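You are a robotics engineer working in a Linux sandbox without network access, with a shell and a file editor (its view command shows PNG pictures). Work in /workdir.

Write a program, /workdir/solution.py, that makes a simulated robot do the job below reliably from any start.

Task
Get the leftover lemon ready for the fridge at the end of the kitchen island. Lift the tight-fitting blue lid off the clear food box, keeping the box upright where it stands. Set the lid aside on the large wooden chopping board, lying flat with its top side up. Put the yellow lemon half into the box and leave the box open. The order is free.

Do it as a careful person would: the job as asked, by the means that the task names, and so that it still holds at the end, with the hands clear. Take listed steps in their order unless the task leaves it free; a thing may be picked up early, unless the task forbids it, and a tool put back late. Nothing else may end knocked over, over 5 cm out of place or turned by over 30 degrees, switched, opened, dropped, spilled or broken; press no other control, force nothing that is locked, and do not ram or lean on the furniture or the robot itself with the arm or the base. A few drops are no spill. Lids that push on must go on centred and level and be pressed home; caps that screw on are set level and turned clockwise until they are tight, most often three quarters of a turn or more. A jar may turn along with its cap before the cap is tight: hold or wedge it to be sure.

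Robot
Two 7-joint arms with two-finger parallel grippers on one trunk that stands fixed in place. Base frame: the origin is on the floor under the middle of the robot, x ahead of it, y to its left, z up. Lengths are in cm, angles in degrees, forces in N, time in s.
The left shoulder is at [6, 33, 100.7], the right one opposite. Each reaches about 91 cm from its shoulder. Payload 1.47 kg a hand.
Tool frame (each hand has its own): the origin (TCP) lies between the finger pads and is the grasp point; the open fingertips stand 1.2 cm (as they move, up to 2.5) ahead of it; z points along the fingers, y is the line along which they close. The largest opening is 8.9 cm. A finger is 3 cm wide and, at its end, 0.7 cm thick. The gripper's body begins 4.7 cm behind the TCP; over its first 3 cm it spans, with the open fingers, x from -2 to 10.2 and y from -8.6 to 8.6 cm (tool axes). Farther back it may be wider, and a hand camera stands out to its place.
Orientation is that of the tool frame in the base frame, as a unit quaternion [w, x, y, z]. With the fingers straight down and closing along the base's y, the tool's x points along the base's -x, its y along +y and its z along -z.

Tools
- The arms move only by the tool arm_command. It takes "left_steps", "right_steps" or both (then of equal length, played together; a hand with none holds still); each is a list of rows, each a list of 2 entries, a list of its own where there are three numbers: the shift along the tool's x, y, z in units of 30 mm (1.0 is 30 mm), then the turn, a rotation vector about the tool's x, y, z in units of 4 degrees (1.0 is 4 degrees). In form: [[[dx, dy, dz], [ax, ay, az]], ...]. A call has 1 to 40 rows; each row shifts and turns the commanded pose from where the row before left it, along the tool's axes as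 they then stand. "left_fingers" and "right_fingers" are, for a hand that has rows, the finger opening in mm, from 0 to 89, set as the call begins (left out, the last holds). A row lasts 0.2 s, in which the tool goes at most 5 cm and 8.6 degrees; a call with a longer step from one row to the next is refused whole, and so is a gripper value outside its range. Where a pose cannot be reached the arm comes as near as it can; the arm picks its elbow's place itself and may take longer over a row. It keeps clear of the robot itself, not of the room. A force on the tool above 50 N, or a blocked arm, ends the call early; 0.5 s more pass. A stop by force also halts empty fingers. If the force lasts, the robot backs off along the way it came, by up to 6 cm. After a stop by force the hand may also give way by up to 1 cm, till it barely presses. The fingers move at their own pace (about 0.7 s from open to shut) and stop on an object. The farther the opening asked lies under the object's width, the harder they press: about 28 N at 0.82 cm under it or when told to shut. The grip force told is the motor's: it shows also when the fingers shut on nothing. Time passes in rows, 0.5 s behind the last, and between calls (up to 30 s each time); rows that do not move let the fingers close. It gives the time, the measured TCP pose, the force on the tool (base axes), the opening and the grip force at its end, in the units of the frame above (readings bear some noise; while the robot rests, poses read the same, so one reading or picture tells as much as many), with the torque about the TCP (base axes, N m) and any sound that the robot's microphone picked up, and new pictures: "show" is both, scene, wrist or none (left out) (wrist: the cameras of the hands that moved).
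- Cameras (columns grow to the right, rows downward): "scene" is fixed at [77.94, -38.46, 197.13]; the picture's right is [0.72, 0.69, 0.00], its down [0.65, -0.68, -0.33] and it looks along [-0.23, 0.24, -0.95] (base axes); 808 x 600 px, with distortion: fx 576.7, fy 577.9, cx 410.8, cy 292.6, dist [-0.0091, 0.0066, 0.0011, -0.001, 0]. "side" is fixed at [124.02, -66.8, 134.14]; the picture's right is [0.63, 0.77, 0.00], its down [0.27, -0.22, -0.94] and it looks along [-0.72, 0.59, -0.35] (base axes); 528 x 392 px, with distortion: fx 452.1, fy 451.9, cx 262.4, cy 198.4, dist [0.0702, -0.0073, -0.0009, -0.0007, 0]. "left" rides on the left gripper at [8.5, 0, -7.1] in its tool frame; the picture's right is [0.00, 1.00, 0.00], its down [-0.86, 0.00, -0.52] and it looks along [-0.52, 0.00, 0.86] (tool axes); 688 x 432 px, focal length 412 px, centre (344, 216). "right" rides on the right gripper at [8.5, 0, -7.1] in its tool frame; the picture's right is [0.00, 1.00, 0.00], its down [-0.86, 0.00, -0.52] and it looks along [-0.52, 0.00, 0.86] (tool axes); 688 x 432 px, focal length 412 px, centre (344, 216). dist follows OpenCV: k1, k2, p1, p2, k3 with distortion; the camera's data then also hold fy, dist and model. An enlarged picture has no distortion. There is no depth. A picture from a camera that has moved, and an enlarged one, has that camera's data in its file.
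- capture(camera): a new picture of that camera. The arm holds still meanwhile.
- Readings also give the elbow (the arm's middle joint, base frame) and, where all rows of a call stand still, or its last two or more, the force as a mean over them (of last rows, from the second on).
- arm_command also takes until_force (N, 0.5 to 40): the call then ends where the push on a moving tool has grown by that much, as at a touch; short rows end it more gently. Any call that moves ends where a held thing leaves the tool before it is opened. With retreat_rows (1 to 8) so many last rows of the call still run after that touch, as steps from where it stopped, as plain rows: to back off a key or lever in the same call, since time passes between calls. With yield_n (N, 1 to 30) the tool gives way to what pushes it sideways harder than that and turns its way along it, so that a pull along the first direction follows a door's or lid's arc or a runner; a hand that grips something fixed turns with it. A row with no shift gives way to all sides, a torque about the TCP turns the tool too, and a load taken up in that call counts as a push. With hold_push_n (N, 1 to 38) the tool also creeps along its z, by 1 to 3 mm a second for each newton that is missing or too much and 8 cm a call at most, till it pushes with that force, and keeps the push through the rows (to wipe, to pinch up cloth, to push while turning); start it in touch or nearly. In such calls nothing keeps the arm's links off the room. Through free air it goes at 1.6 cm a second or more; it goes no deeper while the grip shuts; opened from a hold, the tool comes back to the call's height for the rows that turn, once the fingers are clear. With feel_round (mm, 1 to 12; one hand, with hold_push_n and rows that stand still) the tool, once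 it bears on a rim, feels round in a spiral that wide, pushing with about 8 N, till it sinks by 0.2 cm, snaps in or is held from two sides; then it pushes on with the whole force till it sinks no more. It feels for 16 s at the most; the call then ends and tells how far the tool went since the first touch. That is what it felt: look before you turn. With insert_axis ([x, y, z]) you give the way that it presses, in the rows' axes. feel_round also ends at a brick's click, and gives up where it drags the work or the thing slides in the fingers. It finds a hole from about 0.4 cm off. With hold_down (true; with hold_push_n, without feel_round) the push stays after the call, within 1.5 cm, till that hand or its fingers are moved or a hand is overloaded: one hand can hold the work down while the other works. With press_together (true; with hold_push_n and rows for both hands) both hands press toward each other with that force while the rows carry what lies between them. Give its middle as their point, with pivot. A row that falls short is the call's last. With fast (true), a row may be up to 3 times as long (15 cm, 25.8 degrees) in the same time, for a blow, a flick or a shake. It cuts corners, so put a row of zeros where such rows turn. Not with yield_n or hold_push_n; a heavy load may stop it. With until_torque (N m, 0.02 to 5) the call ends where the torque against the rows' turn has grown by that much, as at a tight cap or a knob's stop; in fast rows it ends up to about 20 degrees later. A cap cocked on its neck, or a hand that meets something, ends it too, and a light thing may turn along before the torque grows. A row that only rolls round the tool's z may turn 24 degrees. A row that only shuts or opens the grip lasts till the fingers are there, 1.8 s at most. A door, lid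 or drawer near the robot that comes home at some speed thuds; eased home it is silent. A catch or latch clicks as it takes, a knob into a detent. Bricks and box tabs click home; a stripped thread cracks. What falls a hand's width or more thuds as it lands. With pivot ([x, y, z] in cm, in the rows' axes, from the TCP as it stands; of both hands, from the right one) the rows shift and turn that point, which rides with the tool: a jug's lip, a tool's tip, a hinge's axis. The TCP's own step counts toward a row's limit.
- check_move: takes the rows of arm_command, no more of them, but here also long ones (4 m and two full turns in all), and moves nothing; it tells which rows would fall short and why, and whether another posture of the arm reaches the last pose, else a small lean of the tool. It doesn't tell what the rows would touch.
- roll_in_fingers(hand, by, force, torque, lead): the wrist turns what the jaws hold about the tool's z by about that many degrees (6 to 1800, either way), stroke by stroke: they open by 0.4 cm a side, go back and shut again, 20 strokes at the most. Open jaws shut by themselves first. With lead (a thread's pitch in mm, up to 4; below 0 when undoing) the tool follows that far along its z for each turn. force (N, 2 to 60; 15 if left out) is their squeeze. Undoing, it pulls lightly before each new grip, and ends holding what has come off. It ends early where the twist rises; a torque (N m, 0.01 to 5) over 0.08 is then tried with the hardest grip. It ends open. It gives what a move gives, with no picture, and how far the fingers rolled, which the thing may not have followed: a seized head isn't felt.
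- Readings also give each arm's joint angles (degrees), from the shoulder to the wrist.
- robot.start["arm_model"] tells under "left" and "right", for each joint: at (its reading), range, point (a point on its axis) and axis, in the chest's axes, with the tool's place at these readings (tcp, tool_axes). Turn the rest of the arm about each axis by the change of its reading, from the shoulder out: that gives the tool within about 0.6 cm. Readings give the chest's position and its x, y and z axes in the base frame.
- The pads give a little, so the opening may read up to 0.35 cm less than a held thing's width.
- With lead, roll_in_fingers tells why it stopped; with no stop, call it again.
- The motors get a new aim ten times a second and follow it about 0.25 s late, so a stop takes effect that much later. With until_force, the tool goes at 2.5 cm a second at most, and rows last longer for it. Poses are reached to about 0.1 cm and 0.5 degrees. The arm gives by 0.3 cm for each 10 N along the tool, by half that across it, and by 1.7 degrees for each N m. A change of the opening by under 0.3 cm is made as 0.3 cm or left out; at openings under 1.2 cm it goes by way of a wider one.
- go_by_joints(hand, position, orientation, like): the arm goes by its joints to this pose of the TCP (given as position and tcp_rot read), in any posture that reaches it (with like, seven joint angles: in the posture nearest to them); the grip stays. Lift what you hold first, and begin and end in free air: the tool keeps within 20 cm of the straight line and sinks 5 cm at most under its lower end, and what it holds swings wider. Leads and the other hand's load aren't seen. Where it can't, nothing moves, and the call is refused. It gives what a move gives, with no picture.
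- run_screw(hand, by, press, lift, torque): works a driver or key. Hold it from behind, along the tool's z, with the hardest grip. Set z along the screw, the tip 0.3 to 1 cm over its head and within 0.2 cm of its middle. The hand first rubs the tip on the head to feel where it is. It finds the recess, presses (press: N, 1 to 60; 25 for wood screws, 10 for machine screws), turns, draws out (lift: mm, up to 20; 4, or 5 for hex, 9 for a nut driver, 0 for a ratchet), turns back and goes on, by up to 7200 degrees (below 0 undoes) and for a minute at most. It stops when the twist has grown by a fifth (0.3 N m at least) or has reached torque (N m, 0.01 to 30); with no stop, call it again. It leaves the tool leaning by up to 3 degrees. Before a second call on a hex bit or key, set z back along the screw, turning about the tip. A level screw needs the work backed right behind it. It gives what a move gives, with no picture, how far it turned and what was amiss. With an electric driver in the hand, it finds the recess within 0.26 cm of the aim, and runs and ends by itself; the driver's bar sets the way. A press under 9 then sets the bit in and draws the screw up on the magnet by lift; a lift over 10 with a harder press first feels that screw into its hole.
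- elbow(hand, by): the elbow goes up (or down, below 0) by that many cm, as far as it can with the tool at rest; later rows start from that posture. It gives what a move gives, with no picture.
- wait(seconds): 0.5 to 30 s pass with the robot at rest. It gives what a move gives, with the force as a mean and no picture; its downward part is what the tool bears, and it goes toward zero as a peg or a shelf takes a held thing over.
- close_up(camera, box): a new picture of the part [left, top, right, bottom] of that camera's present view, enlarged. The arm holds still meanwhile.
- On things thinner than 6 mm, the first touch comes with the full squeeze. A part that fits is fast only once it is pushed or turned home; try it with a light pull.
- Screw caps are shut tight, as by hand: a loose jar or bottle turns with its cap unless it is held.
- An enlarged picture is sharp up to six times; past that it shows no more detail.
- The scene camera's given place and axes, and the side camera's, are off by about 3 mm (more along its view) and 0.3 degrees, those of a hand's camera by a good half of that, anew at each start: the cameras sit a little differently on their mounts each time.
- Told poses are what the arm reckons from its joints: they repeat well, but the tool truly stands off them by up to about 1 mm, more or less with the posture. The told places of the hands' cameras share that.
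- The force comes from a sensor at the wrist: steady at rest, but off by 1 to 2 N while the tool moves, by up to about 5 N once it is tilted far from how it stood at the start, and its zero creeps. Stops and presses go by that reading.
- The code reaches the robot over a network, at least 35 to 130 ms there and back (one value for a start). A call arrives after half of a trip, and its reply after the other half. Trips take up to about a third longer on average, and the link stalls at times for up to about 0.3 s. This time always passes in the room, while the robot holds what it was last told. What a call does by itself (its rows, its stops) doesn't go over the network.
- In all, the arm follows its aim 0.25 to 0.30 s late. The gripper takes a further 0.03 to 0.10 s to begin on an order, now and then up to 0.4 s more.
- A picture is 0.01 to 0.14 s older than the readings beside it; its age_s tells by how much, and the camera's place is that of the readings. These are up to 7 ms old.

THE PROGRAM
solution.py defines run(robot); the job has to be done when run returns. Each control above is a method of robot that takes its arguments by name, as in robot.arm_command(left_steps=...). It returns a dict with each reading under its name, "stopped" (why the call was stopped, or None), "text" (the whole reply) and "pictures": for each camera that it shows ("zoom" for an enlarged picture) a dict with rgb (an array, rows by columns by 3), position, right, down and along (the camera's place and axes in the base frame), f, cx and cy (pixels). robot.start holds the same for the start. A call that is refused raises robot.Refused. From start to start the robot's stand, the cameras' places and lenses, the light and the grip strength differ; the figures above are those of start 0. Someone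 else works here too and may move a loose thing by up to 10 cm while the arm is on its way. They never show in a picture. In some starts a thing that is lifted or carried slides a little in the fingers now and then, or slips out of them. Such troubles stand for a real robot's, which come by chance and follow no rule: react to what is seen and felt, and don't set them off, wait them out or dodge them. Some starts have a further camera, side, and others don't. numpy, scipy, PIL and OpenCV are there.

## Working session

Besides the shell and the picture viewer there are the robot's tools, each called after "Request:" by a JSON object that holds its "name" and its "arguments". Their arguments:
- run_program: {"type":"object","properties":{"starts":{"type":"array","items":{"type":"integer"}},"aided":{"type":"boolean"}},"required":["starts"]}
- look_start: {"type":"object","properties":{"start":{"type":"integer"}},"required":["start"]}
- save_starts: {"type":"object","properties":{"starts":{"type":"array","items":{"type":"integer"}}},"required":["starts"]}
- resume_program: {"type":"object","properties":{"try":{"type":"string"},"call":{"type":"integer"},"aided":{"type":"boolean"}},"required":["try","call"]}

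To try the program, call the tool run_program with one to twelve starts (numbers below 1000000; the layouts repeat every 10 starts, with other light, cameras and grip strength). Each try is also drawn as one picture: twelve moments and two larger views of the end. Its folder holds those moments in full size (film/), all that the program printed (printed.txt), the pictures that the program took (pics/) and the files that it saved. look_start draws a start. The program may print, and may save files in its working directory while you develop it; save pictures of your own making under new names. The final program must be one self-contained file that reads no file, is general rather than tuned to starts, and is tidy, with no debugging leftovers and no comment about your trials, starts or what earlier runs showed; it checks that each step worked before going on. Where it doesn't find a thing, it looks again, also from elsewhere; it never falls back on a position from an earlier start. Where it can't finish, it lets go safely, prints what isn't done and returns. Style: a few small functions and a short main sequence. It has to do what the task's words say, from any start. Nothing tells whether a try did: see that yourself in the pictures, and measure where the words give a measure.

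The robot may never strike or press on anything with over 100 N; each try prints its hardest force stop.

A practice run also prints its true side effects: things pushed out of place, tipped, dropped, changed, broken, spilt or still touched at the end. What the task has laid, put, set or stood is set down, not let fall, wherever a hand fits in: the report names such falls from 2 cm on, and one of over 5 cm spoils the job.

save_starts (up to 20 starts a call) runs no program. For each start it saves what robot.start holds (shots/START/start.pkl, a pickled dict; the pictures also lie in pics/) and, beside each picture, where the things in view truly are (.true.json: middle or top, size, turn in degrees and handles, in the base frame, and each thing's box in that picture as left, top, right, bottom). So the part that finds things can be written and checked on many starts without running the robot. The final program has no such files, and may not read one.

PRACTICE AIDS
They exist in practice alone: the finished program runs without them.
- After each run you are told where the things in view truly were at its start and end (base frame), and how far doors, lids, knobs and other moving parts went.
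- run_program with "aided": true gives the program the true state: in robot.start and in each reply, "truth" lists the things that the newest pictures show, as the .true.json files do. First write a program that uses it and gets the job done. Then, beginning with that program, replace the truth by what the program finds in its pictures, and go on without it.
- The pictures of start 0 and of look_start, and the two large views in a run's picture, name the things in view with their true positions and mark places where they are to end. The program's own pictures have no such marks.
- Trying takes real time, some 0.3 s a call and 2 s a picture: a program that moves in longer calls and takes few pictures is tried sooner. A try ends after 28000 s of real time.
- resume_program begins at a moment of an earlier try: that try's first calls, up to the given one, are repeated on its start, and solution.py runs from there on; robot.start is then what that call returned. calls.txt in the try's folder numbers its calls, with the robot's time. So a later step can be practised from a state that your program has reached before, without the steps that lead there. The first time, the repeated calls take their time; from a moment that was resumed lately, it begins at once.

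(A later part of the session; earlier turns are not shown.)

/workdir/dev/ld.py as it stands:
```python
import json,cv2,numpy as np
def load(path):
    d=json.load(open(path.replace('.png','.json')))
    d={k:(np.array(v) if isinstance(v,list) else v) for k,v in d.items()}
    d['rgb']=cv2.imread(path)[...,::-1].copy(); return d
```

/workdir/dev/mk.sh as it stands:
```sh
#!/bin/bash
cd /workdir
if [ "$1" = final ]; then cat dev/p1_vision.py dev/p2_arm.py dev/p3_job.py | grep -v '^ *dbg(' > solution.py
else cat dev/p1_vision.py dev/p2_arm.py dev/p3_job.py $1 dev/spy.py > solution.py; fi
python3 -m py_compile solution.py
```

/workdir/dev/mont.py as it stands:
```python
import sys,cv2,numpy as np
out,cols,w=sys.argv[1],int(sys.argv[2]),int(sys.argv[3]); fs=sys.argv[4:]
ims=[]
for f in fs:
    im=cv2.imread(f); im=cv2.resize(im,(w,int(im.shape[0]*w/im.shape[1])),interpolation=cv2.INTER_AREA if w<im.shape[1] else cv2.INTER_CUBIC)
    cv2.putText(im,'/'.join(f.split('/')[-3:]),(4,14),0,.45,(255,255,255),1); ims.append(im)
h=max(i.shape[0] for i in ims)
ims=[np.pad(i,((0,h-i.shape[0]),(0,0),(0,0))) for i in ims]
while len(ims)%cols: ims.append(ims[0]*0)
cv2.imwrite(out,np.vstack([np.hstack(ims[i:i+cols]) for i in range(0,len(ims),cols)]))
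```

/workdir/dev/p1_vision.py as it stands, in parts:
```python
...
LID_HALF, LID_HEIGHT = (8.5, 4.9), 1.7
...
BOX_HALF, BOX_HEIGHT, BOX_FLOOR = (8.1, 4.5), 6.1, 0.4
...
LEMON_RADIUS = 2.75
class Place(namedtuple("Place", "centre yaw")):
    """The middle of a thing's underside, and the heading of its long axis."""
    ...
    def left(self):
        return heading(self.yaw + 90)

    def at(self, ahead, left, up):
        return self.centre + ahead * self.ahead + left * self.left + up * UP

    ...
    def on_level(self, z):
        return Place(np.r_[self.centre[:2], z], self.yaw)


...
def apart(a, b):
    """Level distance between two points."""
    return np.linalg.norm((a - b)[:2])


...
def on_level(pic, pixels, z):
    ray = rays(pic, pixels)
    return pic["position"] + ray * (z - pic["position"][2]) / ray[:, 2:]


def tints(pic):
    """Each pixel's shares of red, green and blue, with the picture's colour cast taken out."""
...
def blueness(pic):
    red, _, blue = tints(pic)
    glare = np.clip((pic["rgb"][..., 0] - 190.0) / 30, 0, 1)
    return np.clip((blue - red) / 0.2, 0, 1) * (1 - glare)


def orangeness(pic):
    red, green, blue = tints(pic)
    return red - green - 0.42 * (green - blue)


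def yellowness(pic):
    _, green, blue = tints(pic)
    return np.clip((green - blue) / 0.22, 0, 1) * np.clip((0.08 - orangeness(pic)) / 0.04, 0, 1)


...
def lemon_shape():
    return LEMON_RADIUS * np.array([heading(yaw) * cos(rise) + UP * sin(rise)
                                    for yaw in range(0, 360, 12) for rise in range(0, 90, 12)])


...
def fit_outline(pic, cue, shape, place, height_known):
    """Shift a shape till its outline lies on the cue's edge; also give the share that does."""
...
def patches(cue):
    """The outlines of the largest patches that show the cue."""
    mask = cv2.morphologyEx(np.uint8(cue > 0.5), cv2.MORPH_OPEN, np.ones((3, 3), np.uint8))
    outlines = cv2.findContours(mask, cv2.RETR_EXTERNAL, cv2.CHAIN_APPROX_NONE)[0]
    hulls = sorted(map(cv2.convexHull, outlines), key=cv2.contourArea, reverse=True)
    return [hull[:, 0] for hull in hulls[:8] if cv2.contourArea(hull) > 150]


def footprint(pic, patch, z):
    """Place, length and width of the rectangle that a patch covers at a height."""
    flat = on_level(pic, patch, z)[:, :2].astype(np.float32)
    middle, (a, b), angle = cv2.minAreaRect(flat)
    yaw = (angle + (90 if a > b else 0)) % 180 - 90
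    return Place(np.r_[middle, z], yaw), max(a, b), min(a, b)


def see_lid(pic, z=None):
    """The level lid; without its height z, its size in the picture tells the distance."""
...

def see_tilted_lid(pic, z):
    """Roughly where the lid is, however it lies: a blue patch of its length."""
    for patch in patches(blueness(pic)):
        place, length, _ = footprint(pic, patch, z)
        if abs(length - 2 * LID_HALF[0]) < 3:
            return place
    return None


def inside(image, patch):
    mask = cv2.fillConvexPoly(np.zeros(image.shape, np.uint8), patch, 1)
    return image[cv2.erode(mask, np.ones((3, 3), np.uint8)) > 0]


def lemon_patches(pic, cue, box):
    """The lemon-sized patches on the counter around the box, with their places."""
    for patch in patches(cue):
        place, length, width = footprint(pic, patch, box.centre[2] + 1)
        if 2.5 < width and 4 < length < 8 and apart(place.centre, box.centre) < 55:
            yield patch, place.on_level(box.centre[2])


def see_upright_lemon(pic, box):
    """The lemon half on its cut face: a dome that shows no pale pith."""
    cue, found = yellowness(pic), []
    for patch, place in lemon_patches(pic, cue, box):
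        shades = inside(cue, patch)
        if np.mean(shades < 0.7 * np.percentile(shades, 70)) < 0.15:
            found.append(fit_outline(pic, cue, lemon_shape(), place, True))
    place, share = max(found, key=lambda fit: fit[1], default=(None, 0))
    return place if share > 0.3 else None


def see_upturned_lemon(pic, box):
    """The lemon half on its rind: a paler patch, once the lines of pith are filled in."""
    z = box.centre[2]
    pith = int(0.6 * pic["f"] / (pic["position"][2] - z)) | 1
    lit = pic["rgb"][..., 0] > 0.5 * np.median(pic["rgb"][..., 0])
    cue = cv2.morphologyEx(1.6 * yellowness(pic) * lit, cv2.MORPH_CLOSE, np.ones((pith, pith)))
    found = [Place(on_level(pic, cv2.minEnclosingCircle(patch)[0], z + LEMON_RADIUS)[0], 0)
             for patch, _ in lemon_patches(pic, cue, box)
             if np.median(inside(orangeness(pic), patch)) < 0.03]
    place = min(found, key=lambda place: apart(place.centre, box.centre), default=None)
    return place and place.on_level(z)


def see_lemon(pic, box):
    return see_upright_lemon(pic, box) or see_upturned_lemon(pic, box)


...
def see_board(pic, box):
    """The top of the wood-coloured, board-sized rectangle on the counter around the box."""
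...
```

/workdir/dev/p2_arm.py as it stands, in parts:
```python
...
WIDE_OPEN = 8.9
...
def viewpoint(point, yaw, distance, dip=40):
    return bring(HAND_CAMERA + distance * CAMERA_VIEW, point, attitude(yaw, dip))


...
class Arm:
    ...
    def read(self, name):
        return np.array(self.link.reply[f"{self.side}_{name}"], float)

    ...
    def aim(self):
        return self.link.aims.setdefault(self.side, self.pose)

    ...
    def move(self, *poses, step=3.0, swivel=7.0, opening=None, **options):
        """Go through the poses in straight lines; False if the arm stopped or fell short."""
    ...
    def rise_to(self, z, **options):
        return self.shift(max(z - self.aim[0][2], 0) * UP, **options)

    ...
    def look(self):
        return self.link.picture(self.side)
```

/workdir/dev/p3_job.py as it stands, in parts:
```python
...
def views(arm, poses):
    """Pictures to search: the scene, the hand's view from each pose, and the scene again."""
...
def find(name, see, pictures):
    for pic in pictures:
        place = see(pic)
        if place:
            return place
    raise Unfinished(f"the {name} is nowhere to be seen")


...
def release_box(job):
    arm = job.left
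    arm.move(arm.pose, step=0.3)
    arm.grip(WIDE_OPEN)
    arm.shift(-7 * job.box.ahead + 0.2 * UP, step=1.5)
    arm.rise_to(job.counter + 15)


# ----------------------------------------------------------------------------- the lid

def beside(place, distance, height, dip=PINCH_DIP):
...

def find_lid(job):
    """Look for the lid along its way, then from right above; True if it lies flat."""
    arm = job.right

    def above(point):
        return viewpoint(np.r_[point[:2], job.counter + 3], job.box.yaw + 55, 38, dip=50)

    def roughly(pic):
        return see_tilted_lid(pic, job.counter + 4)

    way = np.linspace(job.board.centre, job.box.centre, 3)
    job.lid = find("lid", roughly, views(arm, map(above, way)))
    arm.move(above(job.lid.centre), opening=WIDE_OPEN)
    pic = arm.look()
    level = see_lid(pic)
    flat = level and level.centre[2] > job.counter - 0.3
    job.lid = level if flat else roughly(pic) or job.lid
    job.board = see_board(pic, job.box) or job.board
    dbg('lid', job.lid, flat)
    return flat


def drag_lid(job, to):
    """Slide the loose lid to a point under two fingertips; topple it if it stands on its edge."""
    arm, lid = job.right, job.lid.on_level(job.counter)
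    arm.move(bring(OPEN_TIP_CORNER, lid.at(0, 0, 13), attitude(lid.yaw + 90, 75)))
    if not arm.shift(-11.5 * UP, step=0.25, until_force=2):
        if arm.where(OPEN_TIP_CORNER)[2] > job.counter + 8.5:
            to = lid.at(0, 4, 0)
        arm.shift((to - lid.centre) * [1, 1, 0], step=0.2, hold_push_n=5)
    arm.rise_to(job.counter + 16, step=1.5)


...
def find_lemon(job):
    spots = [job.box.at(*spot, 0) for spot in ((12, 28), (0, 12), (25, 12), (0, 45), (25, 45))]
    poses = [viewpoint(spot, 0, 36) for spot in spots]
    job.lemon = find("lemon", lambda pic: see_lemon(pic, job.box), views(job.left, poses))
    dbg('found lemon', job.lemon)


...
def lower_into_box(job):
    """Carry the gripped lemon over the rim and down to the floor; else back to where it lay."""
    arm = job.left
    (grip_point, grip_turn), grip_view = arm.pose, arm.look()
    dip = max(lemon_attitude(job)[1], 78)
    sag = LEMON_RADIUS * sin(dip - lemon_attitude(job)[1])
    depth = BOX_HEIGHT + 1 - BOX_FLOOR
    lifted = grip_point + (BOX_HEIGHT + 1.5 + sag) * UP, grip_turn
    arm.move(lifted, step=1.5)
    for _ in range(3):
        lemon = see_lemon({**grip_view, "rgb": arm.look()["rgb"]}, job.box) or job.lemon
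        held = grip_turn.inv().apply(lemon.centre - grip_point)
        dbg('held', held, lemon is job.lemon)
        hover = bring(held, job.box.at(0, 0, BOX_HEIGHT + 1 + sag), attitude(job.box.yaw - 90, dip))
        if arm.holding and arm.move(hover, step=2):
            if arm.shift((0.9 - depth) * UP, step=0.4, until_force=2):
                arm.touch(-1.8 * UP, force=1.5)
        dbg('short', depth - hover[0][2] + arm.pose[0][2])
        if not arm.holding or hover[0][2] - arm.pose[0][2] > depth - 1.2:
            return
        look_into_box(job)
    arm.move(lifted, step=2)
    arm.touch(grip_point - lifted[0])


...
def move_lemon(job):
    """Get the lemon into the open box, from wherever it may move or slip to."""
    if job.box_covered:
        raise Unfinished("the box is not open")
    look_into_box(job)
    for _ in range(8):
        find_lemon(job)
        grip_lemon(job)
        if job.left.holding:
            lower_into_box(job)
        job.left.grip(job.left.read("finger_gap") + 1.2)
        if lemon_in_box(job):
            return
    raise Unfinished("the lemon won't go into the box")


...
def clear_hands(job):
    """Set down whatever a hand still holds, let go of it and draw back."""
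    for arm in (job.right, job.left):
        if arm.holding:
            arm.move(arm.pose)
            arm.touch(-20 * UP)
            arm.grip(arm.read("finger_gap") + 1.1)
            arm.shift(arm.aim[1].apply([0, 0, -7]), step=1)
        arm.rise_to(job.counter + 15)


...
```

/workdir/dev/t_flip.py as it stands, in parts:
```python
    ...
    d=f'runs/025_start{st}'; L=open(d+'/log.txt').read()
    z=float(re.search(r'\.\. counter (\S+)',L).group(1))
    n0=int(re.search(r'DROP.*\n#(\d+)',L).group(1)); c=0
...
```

```bash
cd /workdir && python3 - <<'EOF'
p='dev/p1_vision.py'; s=open(p).read()
a=s.index('def lemon_patches'); b=s.index('def see_lemon')
s=s[:a]+'''def lemon_patches(pic, cue, box):
    """The lemon-sized patches around the box, their places, and whether they are plainly yellow."""
    for patch in patches(cue):
        place, length, width = footprint(pic, patch, box.centre[2] + 1)
        if 2.5 < width and 4 < length < 8 and apart(place.centre, box.centre) < 55:
            yellow = np.median(inside(orangeness(pic), patch)) < 0.035
            yield patch, place.on_level(box.centre[2]), yellow


def see_upright_lemon(pic, box):
    """The lemon half on its cut face: a dome of its size that shows no pale pith."""
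    cue, best, best_share = yellowness(pic), None, 0.3
    for patch, place, yellow in lemon_patches(pic, cue, box):
        shades = inside(cue, patch)
        pith = np.mean(shades < 0.7 * np.percentile(shades, 70))
        place, share = fit_outline(pic, cue, lemon_shape(), place, True)
        dbg('cand', place.centre[:2], yellow, round(pith, 2), share)
        if pith < 0.15 and share > best_share and (yellow or share > 0.7):
            best, best_share = place, share
    return best


def see_upturned_lemon(pic, box):
    """The lemon half on its rind: a paler patch, once the lines of pith are filled in."""
    z = box.centre[2]
    pith = int(0.6 * pic["f"] / (pic["position"][2] - z)) | 1
    lit = pic["rgb"][..., 0] > 0.5 * np.median(pic["rgb"][..., 0])
    cue = cv2.morphologyEx(1.6 * yellowness(pic) * lit, cv2.MORPH_CLOSE, np.ones((pith, pith)))
    found = [on_level(pic, cv2.minEnclosingCircle(patch)[0], z + LEMON_RADIUS)[0]
             for patch, _, yellow in lemon_patches(pic, cue, box) if yellow]
    found.sort(key=lambda middle: apart(middle, box.centre))
    return Place(found[0], 0).on_level(z) if found else None


'''+s[b:]
open(p,'w').write(s)
p='dev/p3_job.py'; s=open(p).read()
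s=s.replace('''    for _ in range(8):
        find_lemon(job)''','''    for _ in range(14):
        find_lemon(job)''').replace("arm.holding and arm.move(hover, step=2)","arm.holding and arm.move(hover)")
open(p,'w').write(s)
EOF
cat > dev/t_cand.py <<'EOF'
import sys,re,glob,json,numpy as np
sys.path.insert(0,'dev')
from ld import load
np.set_printoptions(precision=0,suppress=True)
v=[]
g={'dbg':lambda *a:v.append(a[1:]) if a[0]=='cand' else None}; exec(open('dev/p1_vision.py').read(),g)
fs=[(f,[a for a in json.load(open(f[:-4]+'.true.json'))['things'] if a['name']=='lemon half'][0]['foot_top_z'][0]) for f in glob.glob('shots/*/pics/000_scene.png')]
fs+=[(f,90.64) for f in glob.glob('runs/026_start25/pics/*scene.png')]
good=[]
for f,z in fs:
    v.clear(); g['see_upright_lemon'](load(f),g['Place'](np.array([57,5,z]),0))
    for c,y,p,s in v:
        if 66<c[0]<78 and c[1]>24: good.append((y,p,s))
        else: print(f,c,y,p,s)
print(len(good),np.array(good).min(0).tolist(),np.array(good).max(0).tolist())
EOF
python3 dev/t_cand.py; dev/mk.sh
```

```text
shots/3/pics/000_scene.png [ 49. -26.] False 0.0 0.0
shots/3/pics/000_scene.png [ 74. -23.] False 0.0 0.0
shots/3/pics/000_scene.png [ 53. -29.] False 0.0 0.0
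shots/3/pics/000_scene.png [ 69. -19.] False 0.0 0.0
shots/23/pics/000_scene.png [ 66. -25.] False 0.0 0.0
shots/26/pics/000_scene.png [ 66. -24.] False 0.01 0.1375
shots/26/pics/000_scene.png [ 52. -23.] False 0.01 0.1375
shots/25/pics/000_scene.png [93. 33.] False 0.04 0.375
shots/12/pics/000_scene.png [ 43. -31.] True 0.0 0.0
runs/026_start25/pics/001_scene.png [93. 33.] False 0.02 0.3375
runs/026_start25/pics/000_scene.png [93. 33.] False 0.04 0.375
runs/026_start25/pics/002_scene.png [93. 33.] False 0.01 0.35
runs/026_start25/pics/174_scene.png [93. 33.] False 0.01 0.3125
runs/026_start25/pics/174_scene.png [62. 24.] True 0.02 0.5125
runs/026_start25/pics/088_scene.png [93. 33.] False 0.01 0.325
runs/026_start25/pics/088_scene.png [60. 23.] True 0.02 0.7625
runs/026_start25/pics/118_scene.png [93. 33.] False 0.02 0.35
runs/026_start25/pics/118_scene.png [65. 24.] True 0.03 0.7
runs/026_start25/pics/049_scene.png [93. 33.] False 0.03 0.35
runs/026_start25/pics/146_scene.png [93. 33.] False 0.03 0.325
runs/026_start25/pics/061_scene.png [93. 33.] False 0.01 0.325
45 [1.0, 0.0, 0.675] [1.0, 0.17, 1.0]
```

Request:
{"name": "run_program", "arguments": {"starts": [100,101,102,103,104,105,106,107,108,109,110,111]}}

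```text
start 100: the program ran to its end; ended at 124 s after 78 calls; force stops 0; side effects: none; picture: runs/027_start100/film.png
truly, at the start (base frame, cm): food box middle [56.8, -0.9, 94.3], turned 177.0 degrees; lid middle [56.8, -0.9, 97.2], turned 177.0 degrees; wooden board middle [55.9, -36.9, 92.3], turned 177.0 degrees; lemon half middle [73.2, 26.3, 92.7], turned 87.0 degrees
truly, at the end (base frame, cm): food box middle [56.9, -1.0, 94.3], turned 177.0 degrees; lid middle [56.2, -36.8, 95.3], turned 177.0 degrees; wooden board middle [55.9, -36.9, 92.3], turned 177.0 degrees; lemon half middle [56.8, -1.0, 93.1], turned 0.0 degrees; orange half middle [90.7, 15.3, 93.1], turned 87.0 degrees
Done: the lid lies on the board and the lemon is in the open box.

start 101: the program ran to its end; ended at 110 s after 70 calls; force stops 0; side effects: none; picture: runs/027_start101/film.png
truly, at the start (base frame, cm): food box middle [56.9, 10.4, 94.7], turned -177.0 degrees; lid middle [56.9, 10.4, 97.7], turned -177.0 degrees; wooden board middle [60.1, -25.5, 92.8], turned -177.0 degrees; lemon half middle [70.2, 39.2, 93.2], turned 93.0 degrees
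truly, at the end (base frame, cm): food box middle [57.1, 10.3, 94.8], turned -176.0 degrees; lid middle [60.1, -24.7, 95.8], turned -176.0 degrees; wooden board middle [60.1, -25.5, 92.8], turned -177.0 degrees; lemon half middle [57.0, 10.4, 93.6], turned 2.0 degrees; orange half middle [88.8, 30.3, 93.6], turned 93.0 degrees
Done: the lid lies on the board and the lemon is in the open box.

start 102: the program ran to its end; ended at 160 s after 115 calls; force stops 0; side effects: none; picture: runs/027_start102/film.png
truly, at the start (base frame, cm): food box middle [57.7, 6.3, 94.4], turned -178.0 degrees; lid middle [57.7, 6.3, 97.3], turned -178.0 degrees; wooden board middle [60.0, -29.6, 92.5], turned -178.0 degrees; lemon half middle [71.7, 34.8, 92.8], turned 92.0 degrees
truly, at the end (base frame, cm): food box middle [57.9, 6.0, 94.4], turned -177.0 degrees; lid middle [60.0, -28.6, 95.4], turned -179.0 degrees; wooden board middle [60.0, -29.6, 92.5], turned -178.0 degrees; lemon half middle [57.2, 4.4, 93.5], turned 15.0 degrees; orange half middle [90.1, 25.5, 93.2], turned 92.0 degrees
Done: the lid lies on the board and the lemon is in the open box.

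start 103: the program ran to its end; ended at 194 s after 123 calls; force stops 0; side effects: none; picture: runs/027_start103/film.png
truly, at the start (base frame, cm): food box middle [58.3, 12.7, 94.6], turned -176.0 degrees; lid middle [58.3, 12.7, 97.5], turned -176.0 degrees; wooden board middle [61.8, -23.1, 92.7], turned -176.0 degrees; lemon half middle [71.3, 41.7, 93.0], turned 94.0 degrees
truly, at the end (base frame, cm): food box middle [58.5, 13.0, 94.6], turned -177.0 degrees; lid middle [63.0, -23.6, 95.6], turned -176.0 degrees; wooden board middle [61.8, -23.1, 92.7], turned -176.0 degrees; lemon half middle [58.3, 13.1, 93.4], turned -5.0 degrees; orange half middle [89.9, 33.0, 93.4], turned 94.0 degrees
Done: the lid lies on the board and the lemon is in the open box.

start 104: the program ran to its end; ended at 114 s after 71 calls; force stops 0; side effects: none; picture: runs/027_start104/film.png
truly, at the start (base frame, cm): food box middle [61.0, 10.9, 94.8], turned -175.0 degrees; lid middle [61.0, 10.9, 97.7], turned -175.0 degrees; wooden board middle [65.3, -24.8, 92.9], turned -175.0 degrees; lemon half middle [73.5, 40.2, 93.3], turned 95.0 degrees
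truly, at the end (base frame, cm): food box middle [61.3, 10.8, 94.8], turned -174.0 degrees; lid middle [65.2, -25.3, 95.8], turned -175.0 degrees; wooden board middle [65.3, -24.8, 92.9], turned -175.0 degrees; lemon half middle [61.2, 10.7, 93.7], turned 5.0 degrees; orange half middle [92.3, 31.8, 93.7], turned 95.0 degrees
Done: the lid lies on the board and the lemon is in the open box.

start 105: the program ran to its end; ended at 109 s after 70 calls; force stops 0; side effects: none; picture: runs/027_start105/film.png
truly, at the start (base frame, cm): food box middle [59.9, 12.2, 93.6], turned -176.0 degrees; lid middle [59.9, 12.2, 96.6], turned -176.0 degrees; wooden board middle [63.7, -23.6, 91.7], turned -176.0 degrees; lemon half middle [72.7, 41.3, 92.1], turned 94.0 degrees
truly, at the end (base frame, cm): food box middle [60.3, 12.5, 93.7], turned -177.0 degrees; lid middle [63.6, -23.6, 94.7], turned -177.0 degrees; wooden board middle [63.7, -23.6, 91.7], turned -176.0 degrees; lemon half middle [59.7, 12.6, 92.5], turned 2.0 degrees; orange half middle [91.5, 32.7, 92.5], turned 94.0 degrees
Done: the lid lies on the board and the lemon is in the open box.

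start 106: the program ran to its end; ended at 121 s after 79 calls; force stops 0; side effects: none; picture: runs/027_start106/film.png
truly, at the start (base frame, cm): food box middle [57.6, 3.1, 95.1], turned 177.0 degrees; lid middle [57.6, 3.1, 98.0], turned 177.0 degrees; wooden board middle [56.9, -32.9, 93.2], turned 177.0 degrees; lemon half middle [73.9, 30.4, 93.5], turned 87.0 degrees
truly, at the end (base frame, cm): food box middle [57.8, 3.1, 95.1], turned 177.0 degrees; lid middle [55.3, -34.1, 96.1], turned 177.0 degrees; wooden board middle [56.9, -32.9, 93.2], turned 177.0 degrees; lemon half middle [57.5, 2.9, 93.9], turned -1.0 degrees; orange half middle [91.4, 19.5, 93.9], turned 87.0 degrees
Done: the lid lies on the board and the lemon is in the open box.

start 107: the program ran to its end; ended at 116 s after 72 calls; force stops 0; side effects: none; picture: runs/027_start107/film.png
truly, at the start (base frame, cm): food box middle [52.6, 2.4, 94.4], turned 177.0 degrees; lid middle [52.6, 2.4, 97.3], turned 177.0 degrees; wooden board middle [51.5, -33.6, 92.5], turned 177.0 degrees; lemon half middle [69.3, 29.4, 92.8], turned 87.0 degrees
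truly, at the end (base frame, cm): food box middle [52.9, 2.2, 94.4], turned 177.0 degrees; lid middle [50.3, -34.2, 95.4], turned 177.0 degrees; wooden board middle [51.5, -33.6, 92.5], turned 177.0 degrees; lemon half middle [53.1, 2.4, 93.3], turned -3.0 degrees; orange half middle [86.6, 18.4, 93.2], turned 87.0 degrees
Done: the lid lies on the board and the lemon is in the open box.

start 108: the program ran to its end; ended at 112 s after 72 calls; force stops 0; side effects: none; picture: runs/027_start108/film.png
truly, at the start (base frame, cm): food box middle [61.8, 8.4, 94.0], turned -179.0 degrees; lid middle [61.8, 8.4, 96.9], turned -179.0 degrees; wooden board middle [63.2, -27.5, 92.1], turned -179.0 degrees; lemon half middle [76.4, 36.6, 92.4], turned 91.0 degrees
truly, at the end (base frame, cm): food box middle [62.0, 8.5, 94.0], turned -180.0 degrees; lid middle [62.9, -27.2, 95.0], turned -180.0 degrees; wooden board middle [63.2, -27.5, 92.1], turned -179.0 degrees; lemon half middle [61.8, 8.6, 92.8], turned -1.0 degrees; orange half middle [94.6, 26.8, 92.8], turned 91.0 degrees
Done: the lid lies on the board and the lemon is in the open box.

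start 109: the program ran to its end; ended at 210 s after 136 calls; force stops 0; side effects: none; picture: runs/027_start109/film.png
truly, at the start (base frame, cm): food box middle [56.3, 5.6, 93.6], turned -177.0 degrees; lid middle [56.3, 5.6, 96.5], turned -177.0 degrees; wooden board middle [59.1, -30.3, 91.7], turned -177.0 degrees; lemon half middle [69.9, 34.3, 92.0], turned 93.0 degrees
truly, at the end (base frame, cm): food box middle [56.5, 5.5, 93.6], turned -177.0 degrees; lid middle [59.0, -30.9, 94.6], turned -177.0 degrees; wooden board middle [59.1, -30.3, 91.7], turned -177.0 degrees; lemon half middle [69.9, 34.3, 92.0], turned 93.0 degrees
Not done: the lid is not flat on the board (the lid keeps slipping away).
Not done: the lemon is not in the box (the lemon can't be made out from close by).

start 110: the program ran to its end; ended at 110 s after 69 calls; force stops 0; side effects: none; picture: runs/027_start110/film.png
truly, at the start (base frame, cm): food box middle [56.8, -0.9, 94.3], turned 177.0 degrees; lid middle [56.8, -0.9, 97.2], turned 177.0 degrees; wooden board middle [55.9, -36.9, 92.3], turned 177.0 degrees; lemon half middle [73.2, 26.3, 92.7], turned 87.0 degrees
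truly, at the end (base frame, cm): food box middle [56.9, -0.8, 94.3], turned 177.0 degrees; lid middle [54.8, -36.3, 95.3], turned 177.0 degrees; wooden board middle [55.9, -36.9, 92.3], turned 177.0 degrees; lemon half middle [57.0, -0.6, 93.1], turned 0.0 degrees; orange half middle [90.7, 15.3, 93.1], turned 87.0 degrees
Done: the lid lies on the board and the lemon is in the open box.

start 111: the program ran to its end; ended at 109 s after 71 calls; force stops 0; side effects: none; picture: runs/027_start111/film.png
truly, at the start (base frame, cm): food box middle [56.9, 10.4, 94.7], turned -177.0 degrees; lid middle [56.9, 10.4, 97.7], turned -177.0 degrees; wooden board middle [60.1, -25.5, 92.8], turned -177.0 degrees; lemon half middle [70.2, 39.2, 93.2], turned 93.0 degrees
truly, at the end (base frame, cm): food box middle [57.1, 10.2, 94.8], turned -176.0 degrees; lid middle [60.3, -25.6, 95.8], turned -177.0 degrees; wooden board middle [60.1, -25.5, 92.8], turned -177.0 degrees; lemon half middle [56.9, 10.5, 93.6], turned 2.0 degrees; orange half middle [88.8, 30.3, 93.6], turned 93.0 degrees
Done: the lid lies on the board and the lemon is in the open box.
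```

```bash
cd /workdir && python3 dev/rep.py 027
```

```text
100: w-3.84 pop lidT b0.90 l sq11/0.42 s5.63 b0.84 s0.16 b0.86 Done
101: w-3.87 pop lidT b0.80 l sq11/0.41 s0.05 b0.83 Done
102: w-3.80 pop lidT b0.94 l l l l sq11/0.43 LOST#77L+3.7s s7.05 b0.96 l sq9/0.42 s5.67 b0.92 s4.75 b0.92 LOST#111L+19.7s s7.34 b0.92 Done
103: w-3.79 pop lidT b0.85 l sq12/0.36 s5.65 b0.86 s5.49 b0.85 s5.46 b0.85 b0.89 l l l sq12/0.35 heldX s0.43 b0.89 Done
104: w-3.78 pop lidT b0.84 l sq13/0.43 s0.00 b0.82 Done
105: w-3.97 pop lidT b0.84 l sq10/0.40 s-0.01 b0.85 Done
106: w-3.77 pop lidT b0.70 l l l sq14/0.36 s0.52 b0.72 Done
107: w-3.82 pop lidT b0.73 l sq10/0.40 s0.01 b0.72 Done
108: w-3.83 pop lidT b0.76 l sq11/0.43 s0.04 b0.77 Done
109: w-3.71 pop #37 t64.8 cmd right_finge! lidN #39 t66.0 cmd  | R [34.74! #44 t79.8 cmd right_finge! lidN #46 t81.1 cmd  | R [29.93! #51 t93.7 cmd right_finge! lidN #53 t94.9 cmd  | R [29.94! #58 t107.5 cmd right_fing! lidN #60 t108.7 cmd  | R [29.9! #65 t121
110: w-3.84 pop lidT b0.73 l sq12/0.36 s0.05 b0.71 Done
111: w-4.03 pop lidT b0.92 l sq12/0.44 s0.03 b0.94 Done
```

```bash
cd /workdir && F() { sed 's/ M\[[^]]*\]//; s/Place(centre=array//; s/, yaw=[^)]*//' | cut -c1-125; }; grep -A22 "squeeze" runs/027_start103/log.txt | head -24 | F; echo; grep "^\.\. " runs/027_start109/log.txt | F | head -50 | tr '\n' ';'; ls runs/027_start109/pics/*.png | sed 's/.*\///' | tr '\n' ' '
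```

```text
.. squeeze 12.3 0.3566666666666656
#63 t-1.0 capture camera=left
#64 t99.0 cmd  | L [71.38 41.84 101.55] F[-0.1 0.0 -0.6] g5.27/12.5
#65 t-1.0 capture camera=left
.. cand [71.38 41.95] True 0.17 0.8125
.. held [ 2.74 -0.1   2.6 ] False
#66 t102.7 cmd  | L [58.04 15.74 100.98] F[0.0 0.4 -1.1] g5.27/12.3
#67 t104.2 cmd until_force=2 | L [58.09 15.77 100.06] F[0.0 -0.2 0.0] g5.27/12.8 STOP row 4 (left hand): touch; the commanded
.. short 5.6504442326359055
#68 t105.5 cmd  | L [58.06 15.71 103.62] F[0.1 0.1 -0.8] g5.27/12.5
#69 t107.5 cmd  | L [57.76 22.22 113.44] F[-0.2 0.0 -0.9] g5.27/12.3
#70 t-1.0 capture camera=left
.. open box ([58.61, 12.77, 97.71])) 0.85919535
#71 t-1.0 capture camera=left
.. cand [71.35 41.98] True 0.15 0.8
.. held [ 1.78 -0.08  2.53] False
#72 t109.7 cmd  | L [58.26 14.97 101.15] F[0.5 0.6 -0.6] g5.27/12.0
#73 t111.3 cmd until_force=2 | L [58.22 14.89 99.9] F[0.2 0.1 -1.1] g5.27/12.1 STOP row 5 (left hand): touch; the commanded p
.. short 5.490306105786942
#74 t112.5 cmd  | L [58.18 14.84 103.7] F[-0.2 0.1 -0.5] g5.27/12.3
#75 t114.5 cmd  | L [57.71 22.09 113.54] F[-0.4 0.1 -1.0] g5.27/12.0
#76 t-1.0 capture camera=left
.. open box ([58.51, 12.76, 97.71])) 0.85215336
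--

.. board ([ 58.98, -30.86,  91.36])) 0.3038795;.. box ([56.32,  5.41, 90.23]));.. counter 90.59985524656196;.. box ([56.26,  5.35, 90.6 ]));.. wall [-1.46 -3.71  5.  ] [54.99  1.63 95.6 ];.. pinch [55.06  0.99 95.55];.. board ([16.25, 24.03, 92.8 ])) 0.04784722;.. lid ([13.86, 47.88, 94.6 ])) None;.. board ([22.88, 38.14, 92.8 ])) 0.039176587;.. lid ([13.84, 47.88, 94.6 ])) None;.. board ([22.88, 38.14, 92.8 ])) 0.039795596;.. lid ([13.96, 47.8 , 94.6 ])) None;.. board ([22.88, 38.14, 92.8 ])) 0.040289156;.. lid ([13.88, 47.8 , 94.6 ])) None;.. board ([22.88, 38.14, 92.8 ])) 0.041112915;.. lid ([13.89, 47.87, 94.6 ])) None;.. board ([22.88, 38.14, 92.8 ])) 0.041981373;.. lid ([13.91, 47.87, 94.6 ])) None;.. board ([22.88, 38.14, 92.8 ])) 0.041453388;.. lid ([13.87, 47.88, 94.6 ])) None;.. board ([22.88, 38.14, 92.8 ])) 0.04183793;.. lid ([13.85, 47.83, 94.6 ])) None;.. board ([22.88, 38.14, 92.8 ])) 0.041370455;.. lid ([13.91, 47.92, 94.6 ])) None;.. open box ([56.01,  5.36, 96.7 ])) 0.8581125;.. cand [69.96 34.13] True 0.0 1.0;.. found lemon ([69.96, 34.13, 90.6 ]));.. lemon None;.. cand [69.95 34.13] True 0.0 1.0;.. found lemon ([69.95, 34.13, 90.6 ]));.. lemon None;.. cand [69.95 34.13] True 0.0 1.0;.. found lemon ([69.95, 34.13, 90.6 ]));.. lemon None;.. cand [69.95 34.13] True 0.0 1.0;.. found lemon ([69.95, 34.13, 90.6 ]));.. lemon None;.. cand [69.95 34.13] True 0.0 1.0;.. found lemon ([69.95, 34.13, 90.6 ]));.. lemon None;.. cand [69.95 34.13] True 0.0 1.0;.. found lemon ([69.95, 34.13, 90.6 ]));.. lemon None;.. cand [69.96 34.13] True 0.0 1.0;.. found lemon ([69.96, 34.13, 90.6 ]));000_left.png 000_right.png 000_scene.png 000_side.png 001_scene.png 002_scene.png 007_left.png 015_left.png 045_scene.png 047_right.png 054_scene.png 056_right.png 062_scene.png 064_right.png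 070_scene.png 072_right.png 078_scene.png 080_right.png 086_scene.png 088_right.png 094_scene.png 096_right.png 102_scene.png 104_right.png 110_scene.png 112_right.png 122_left.png 123_scene.png 126_left.png 128_scene.png 131_left.png 133_scene.png 136_left.png 138_scene.png 141_left.png 143_scene.png 146_left.png 148_scene.png 151_left.png 153_scene.png 
```

```bash
cd /workdir && ls runs/027_start103/pics/*left.png | sed 's/.*\///' | tr '\n' ' '; python3 dev/mont.py /tmp/m.png 3 480 runs/027_start109/pics/045_scene.png runs/027_start109/pics/126_left.png runs/027_start109/pics/122_left.png $(ls runs/027_start103/pics/*left.png | sed -n '5p;7p;8p')
```

```text
000_left.png 007_left.png 015_left.png 057_left.png 060_left.png 064_left.png 066_left.png 077_left.png 079_left.png 085_left.png 086_left.png 092_left.png 093_left.png 099_left.png 109_left.png 112_left.png 115_left.png 118_left.png 121_left.png 124_left.png 127_left.png 137_left.png 139_left.png 147_left.png 
```

View /tmp/m.png

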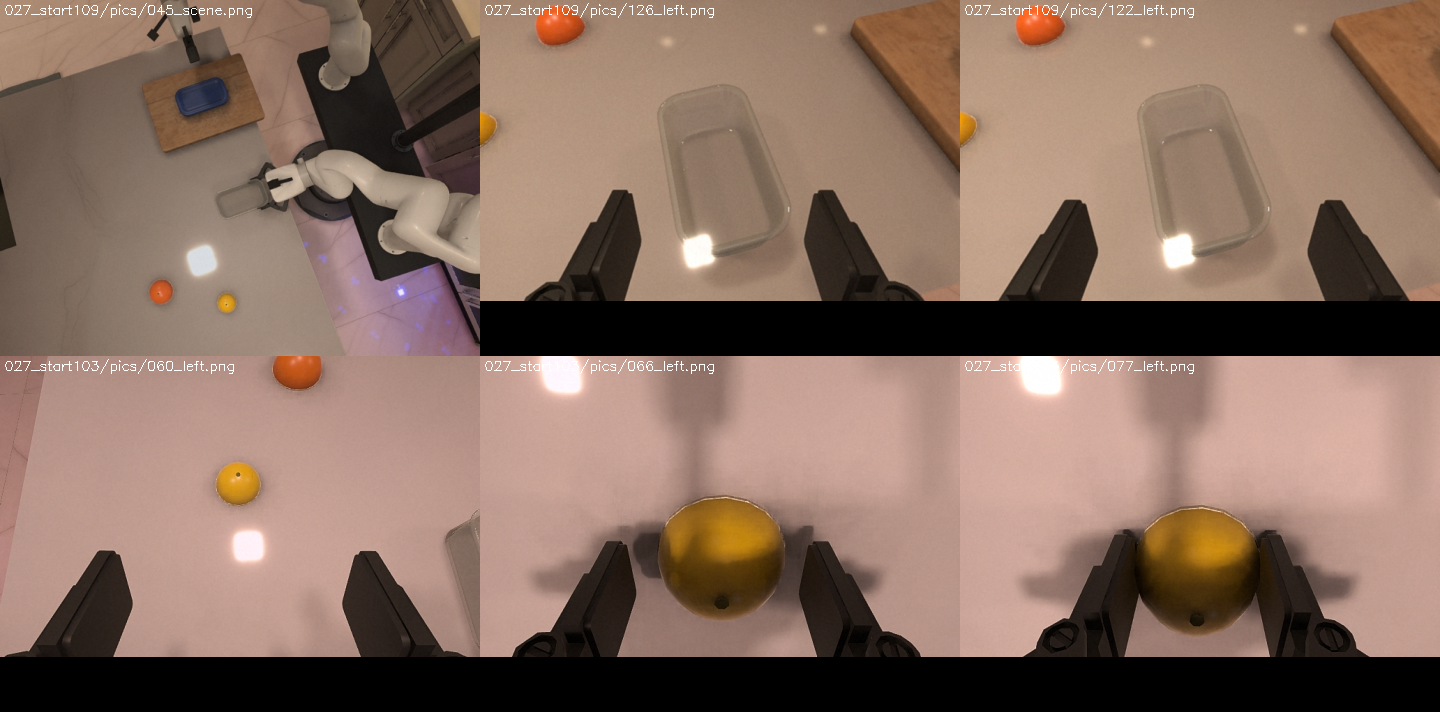

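```bash
cd /workdir && grep -A8 "open box" runs/027_start109/log.txt | sed 's/ M\[[^]]*\]//' | cut -c1-150 | sed -n 5,8p; cat > dev/t_blue.py <<'EOF'
import sys,re,glob,json,numpy as np
sys.path.insert(0,'dev')
from ld import load
from multiprocessing import Pool
np.set_printoptions(precision=2,suppress=True)
g={'dbg':lambda *a:None}; exec(open('dev/p1_vision.py').read(),g)
def one(f):
    p=load(f); cue=g['blueness'](p); r,gr,b=g['tints'](p); o=[]
    for patch in g['patches'](cue):
        pl,l,w=g['footprint'](p,patch,95.5)
        if 10<l<26:
            lid=45<pl.centre[0]<70 and -42<pl.centre[1]<16
            o.append((f,lid,*pl.centre[:2],l,w,np.median(g['inside'](gr-r,patch)),np.median(g['inside']((gr-r)/np.maximum(b-r,.02),patch)),np.mean(g['inside'](cue,patch))))
    return o
fs=glob.glob('shots/*/pics/000_scene.png')+glob.glob('runs/02[4-7]*/pics/*_right.png')+glob.glob('runs/02[4-7]*/pics/*_scene.png')
R=sum(Pool(4).map(one,fs),[])
for cam in ('scene','right'):
  for lid in (True,False):
    A=np.array([r[2:] for r in R if r[1]==lid and cam in r[0]])
    print(cam,lid,len(A))
    if len(A):
        for q in (0,5,50,95,100): print('  ',q,np.percentile(A,q,axis=0))
EOF
python3 dev/t_blue.py
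```

```text
#105 t191.5 cmd left_fingers=72.0 | L [45.95 6.3 106.71] F[-1.1 -0.5 -1.7] g7.19/0.1
#106 t192.4 cmd  | L [45.95 6.3 106.71] F[-1.2 -0.5 -1.6] g7.19/0.0 REACH
#107 t-1.0 capture camera=left
.. lemon None
scene True 358
   0 [ 49.5  -37.81  11.95   9.46   0.03   0.2    0.49]
   5 [ 51.8  -37.55  16.7    9.51   0.04   0.22   0.8 ]
   50 [ 58.22 -21.74  17.15   9.97   0.06   0.3    0.97]
   95 [64.21 12.65 17.63 10.48  0.08  0.36  1.  ]
   100 [66.79 14.1  17.84 10.65  0.1   0.38  1.  ]
scene False 103
   0 [-2.76 21.97 10.01  1.53 -0.04 -0.41  0.49]
   5 [-0.8  37.63 10.19  3.06 -0.04 -0.27  0.53]
   50 [14.26 47.09 11.94  7.64 -0.02 -0.18  0.61]
   95 [30.78 50.21 20.82 12.51  0.    0.02  0.83]
   100 [34.58 50.3  25.41 12.73  0.01  0.05  0.97]
right True 92
   0 [ 50.28 -37.74  14.67   5.18   0.03   0.2    0.54]
   5 [ 53.8  -36.51  16.54   8.8    0.04   0.22   0.61]
   50 [59.72 -4.88 17.43  9.91  0.06  0.29  0.87]
   95 [64.23 14.03 20.21 11.35  0.09  0.38  0.98]
   100 [66.17 15.33 20.46 11.63  0.1   0.41  0.99]
right False 13
   0 [ 29.17 -23.08  10.65   4.28  -0.02  -0.16   0.59]
   5 [ 29.46 -22.29  11.15   4.75  -0.02  -0.16   0.61]
   50 [ 33.76 -18.66  13.68   6.41  -0.01  -0.09   0.66]
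   95 [40.74 -7.74 20.99  9.52  0.    0.03  0.75]
   100 [42.16 -7.36 21.42 10.76  0.01  0.1   0.76]
```

```bash
cd /workdir && cat > dev/t_pith.py <<'EOF'
import sys,re,glob,json,numpy as np
sys.path.insert(0,'dev')
from ld import load
from multiprocessing import Pool
np.set_printoptions(precision=2,suppress=True)
g={'dbg':lambda *a:None}; exec(open('dev/p1_vision.py').read(),g)
def one(a):
    f,z,kind=a; p=load(f); cue=g['yellowness'](p); o=[]; r,gr,b=g['tints'](p)
    for patch,place,y in g['lemon_patches'](p,cue,g['Place'](np.array([57,5,z]),0)):
        if not y or place.centre[1]<-8: continue
        sh=g['inside'](cue,patch); li=g['inside'](p['rgb'][...,1],patch); bl=g['inside'](b,patch)
        s=g['fit_outline'](p,cue,g['lemon_shape'](),place,True)[1]
        if s>.3: o.append((f,kind,p['position'][2]-z,s,np.mean(sh<.7*np.percentile(sh,70)),np.mean((sh<.7*np.percentile(sh,70))&(li>np.median(li))),np.median(bl[li>np.median(li)]),np.percentile(bl[li>np.median(li)],75)))
    return o
fs=[]
for d in glob.glob('runs/02[4-7]_*'):
    L=open(d+'/log.txt').read(); z=float(re.search(r'\.\. counter (\S+)',L).group(1))
    P=sorted(glob.glob(d+'/pics/*left.png'))[3:]
    first=len(re.findall('camera=left',L[:L.index('.. squeeze')]))-2+1 if '.. squeeze' in L else 0
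    fs+=[(f,z,'up') for f in P[:first]]
    if d[5:] in ('025_start20','025_start21','025_start23','025_start25','025_start26','025_start28'):
        k=len(re.findall('camera=left',L[:L.index('.. DROP')]))-2
        fs+=[(f,z,'flip') for f in P[k:k+5]]
R=sum(Pool(4).map(one,fs),[])
for kind in ('up','flip'):
  for lo,hi in ((0,13),(13,22),(22,60)):
    A=np.array([r[3:] for r in R if r[1]==kind and lo<r[2]<=hi])
    print(kind,lo,len(A),*[np.percentile(A,q,axis=0) for q in (0,50,95,100)] if len(A) else '')
EOF
python3 dev/t_pith.py
```

```text
up 0 68 [0.5  0.01 0.   0.02 0.03] [0.89 0.05 0.01 0.09 0.12] [1.   0.19 0.04 0.13 0.15] [1.   0.2  0.06 0.13 0.16]
up 13 54 [0.61 0.   0.   0.02 0.03] [1.   0.01 0.01 0.08 0.1 ] [1.   0.03 0.02 0.12 0.15] [1.   0.04 0.02 0.13 0.15]
up 22 12 [0.65 0.01 0.   0.06 0.1 ] [0.99 0.01 0.01 0.1  0.13] [1.   0.18 0.13 0.23 0.25] [1.   0.21 0.13 0.23 0.25]
flip 0 0
flip 13 0
flip 22 1 [0.85 0.11 0.09 0.21 0.24] [0.85 0.11 0.09 0.21 0.24] [0.85 0.11 0.09 0.21 0.24] [0.85 0.11 0.09 0.21 0.24]
```

```bash
cd /workdir && python3 - <<'EOF'
p='dev/p1_vision.py'; s=open(p).read()
s=s.replace('''        shades = inside(cue, patch)
        pith = np.mean(shades < 0.7 * np.percentile(shades, 70))
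''','''        shades, light = inside(cue, patch), inside(pic["rgb"][..., 1], patch)
        pith = np.mean((shades < 0.7 * np.percentile(shades, 70)) & (light > np.median(light)))
''').replace("pith < 0.15","pith < 0.12").replace("        dbg('cand', place.centre[:2], yellow, round(pith, 2), share)\n","")
a=s.index('def inside'); b=s.index('def lemon_patches'); ins=s[a:b]; s=s[:a]+s[b:]
s=s.replace('def footprint',ins+'def footprint')
a=s.index('def see_tilted_lid'); b=s.index('def lemon_patches')
s=s[:a]+'''def see_tilted_lid(pic, near):
    """Roughly where the lid is, however it lies: a patch of its length that is blue, not purple."""
    red, green, _ = tints(pic)
    for patch in patches(blueness(pic)):
        place, length, _ = footprint(pic, patch, near[2])
        purple = np.median(inside(green - red, patch)) < 0.015
        if abs(length - 2 * LID_HALF[0]) < 3 and apart(place.centre, near) < 35 and not purple:
            return place
    return None


'''+s[b:]
open(p,'w').write(s)

p='dev/p3_job.py'; s=open(p).read()
a=s.index('def find_lid'); b=s.index('def drag_lid')
s=s[:a]+'''def find_lid(job):
    """Look for the lid along its way, then from right above; True if it lies flat."""
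    arm, way = job.right, np.linspace(job.board.centre, job.box.at(0, 0, BOX_HEIGHT), 3)

    def above(point):
        return viewpoint(np.r_[point[:2], job.counter + 3], job.box.yaw + 55, 38, dip=50)

    def roughly(pic):
        return see_tilted_lid(pic, way[1]) or see_lid(pic)

    job.lid = find("lid", roughly, views(arm, map(above, way)))
    arm.move(above(job.lid.centre), opening=WIDE_OPEN)
    pic = arm.look()
    level = see_lid(pic)
    flat = level and level.centre[2] > job.counter - 0.3
    job.lid = level if flat else roughly(pic) or job.lid
    job.board = see_board(pic, job.box) or job.board
    dbg('lid', job.lid, flat)
    return flat


'''+s[b:]
s=s.replace('''        lemon = see_lemon({**grip_view, "rgb": arm.look()["rgb"]}, job.box) or job.lemon
''','''        lemon = see_upright_lemon({**grip_view, "rgb": arm.look()["rgb"]}, job.box) or job.lemon
''')
s=s.replace('''    """Set down whatever a hand still holds, let go of it and draw back."""
    for arm in (job.right, job.left):
''','''    """Set down whatever a hand still holds, let go of it and draw back to the hand's own side."""
    for arm, side in ((job.right, -35), (job.left, 15)):
''').replace('''        arm.rise_to(job.counter + 15)


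def attempt''','''        arm.rise_to(job.counter + 15)
        arm.move((job.box.at(-8, side, 20), arm.aim[1]))


def attempt''')
open(p,'w').write(s)
EOF
dev/mk.sh; grep "^\.\. \(close\|held\|lemon\|short\)" runs/027_start10[026]/log.txt | sed 's/.*start//; s/.log.txt:..//; s/Place(centre=array//; s/, yaw=[^)]*//' | tr '\n' ';'
```

```text
100 lemon ([72.98, 26.27, 91.3 ]));100 close ([73.05, 26.24, 91.3 ])) True;100 held [2.29 0.11 2.66] False;100 short 5.630636464491147;100 held [-0.22  0.14  2.37] False;100 short 0.16071782442919869;102 lemon ([71.58, 34.76, 91.4 ]));102 lemon ([71.57, 34.74, 91.4 ]));102 close ([78.53, 30.62, 91.4 ])) True;102 lemon ([78.56, 30.65, 91.4 ]));102 lemon ([78.64, 30.71, 91.4 ]));102 close ([78.68, 30.71, 91.4 ])) True;102 held [-0.15  0.11  2.69] False;102 short 7.054592288427855;102 lemon ([75.16, 27.31, 91.4 ]));102 close ([75.25, 27.29, 91.4 ])) True;102 held [1.85 0.09 2.89] False;102 short 5.672441686423184;102 held [1.25 0.13 2.78] False;102 short 4.749280104793655;102 held [1.2  0.13 2.77] False;102 short 7.339032706828192;106 lemon ([68.26, 28.04, 92.09]));106 lemon ([67.02, 27.42, 92.09]));106 lemon ([67.07, 27.49, 92.09]));106 close ([66.97, 27.49, 92.09])) True;106 held [-0.15  0.06  2.39] False;106 short 0.5209795110049669;
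```

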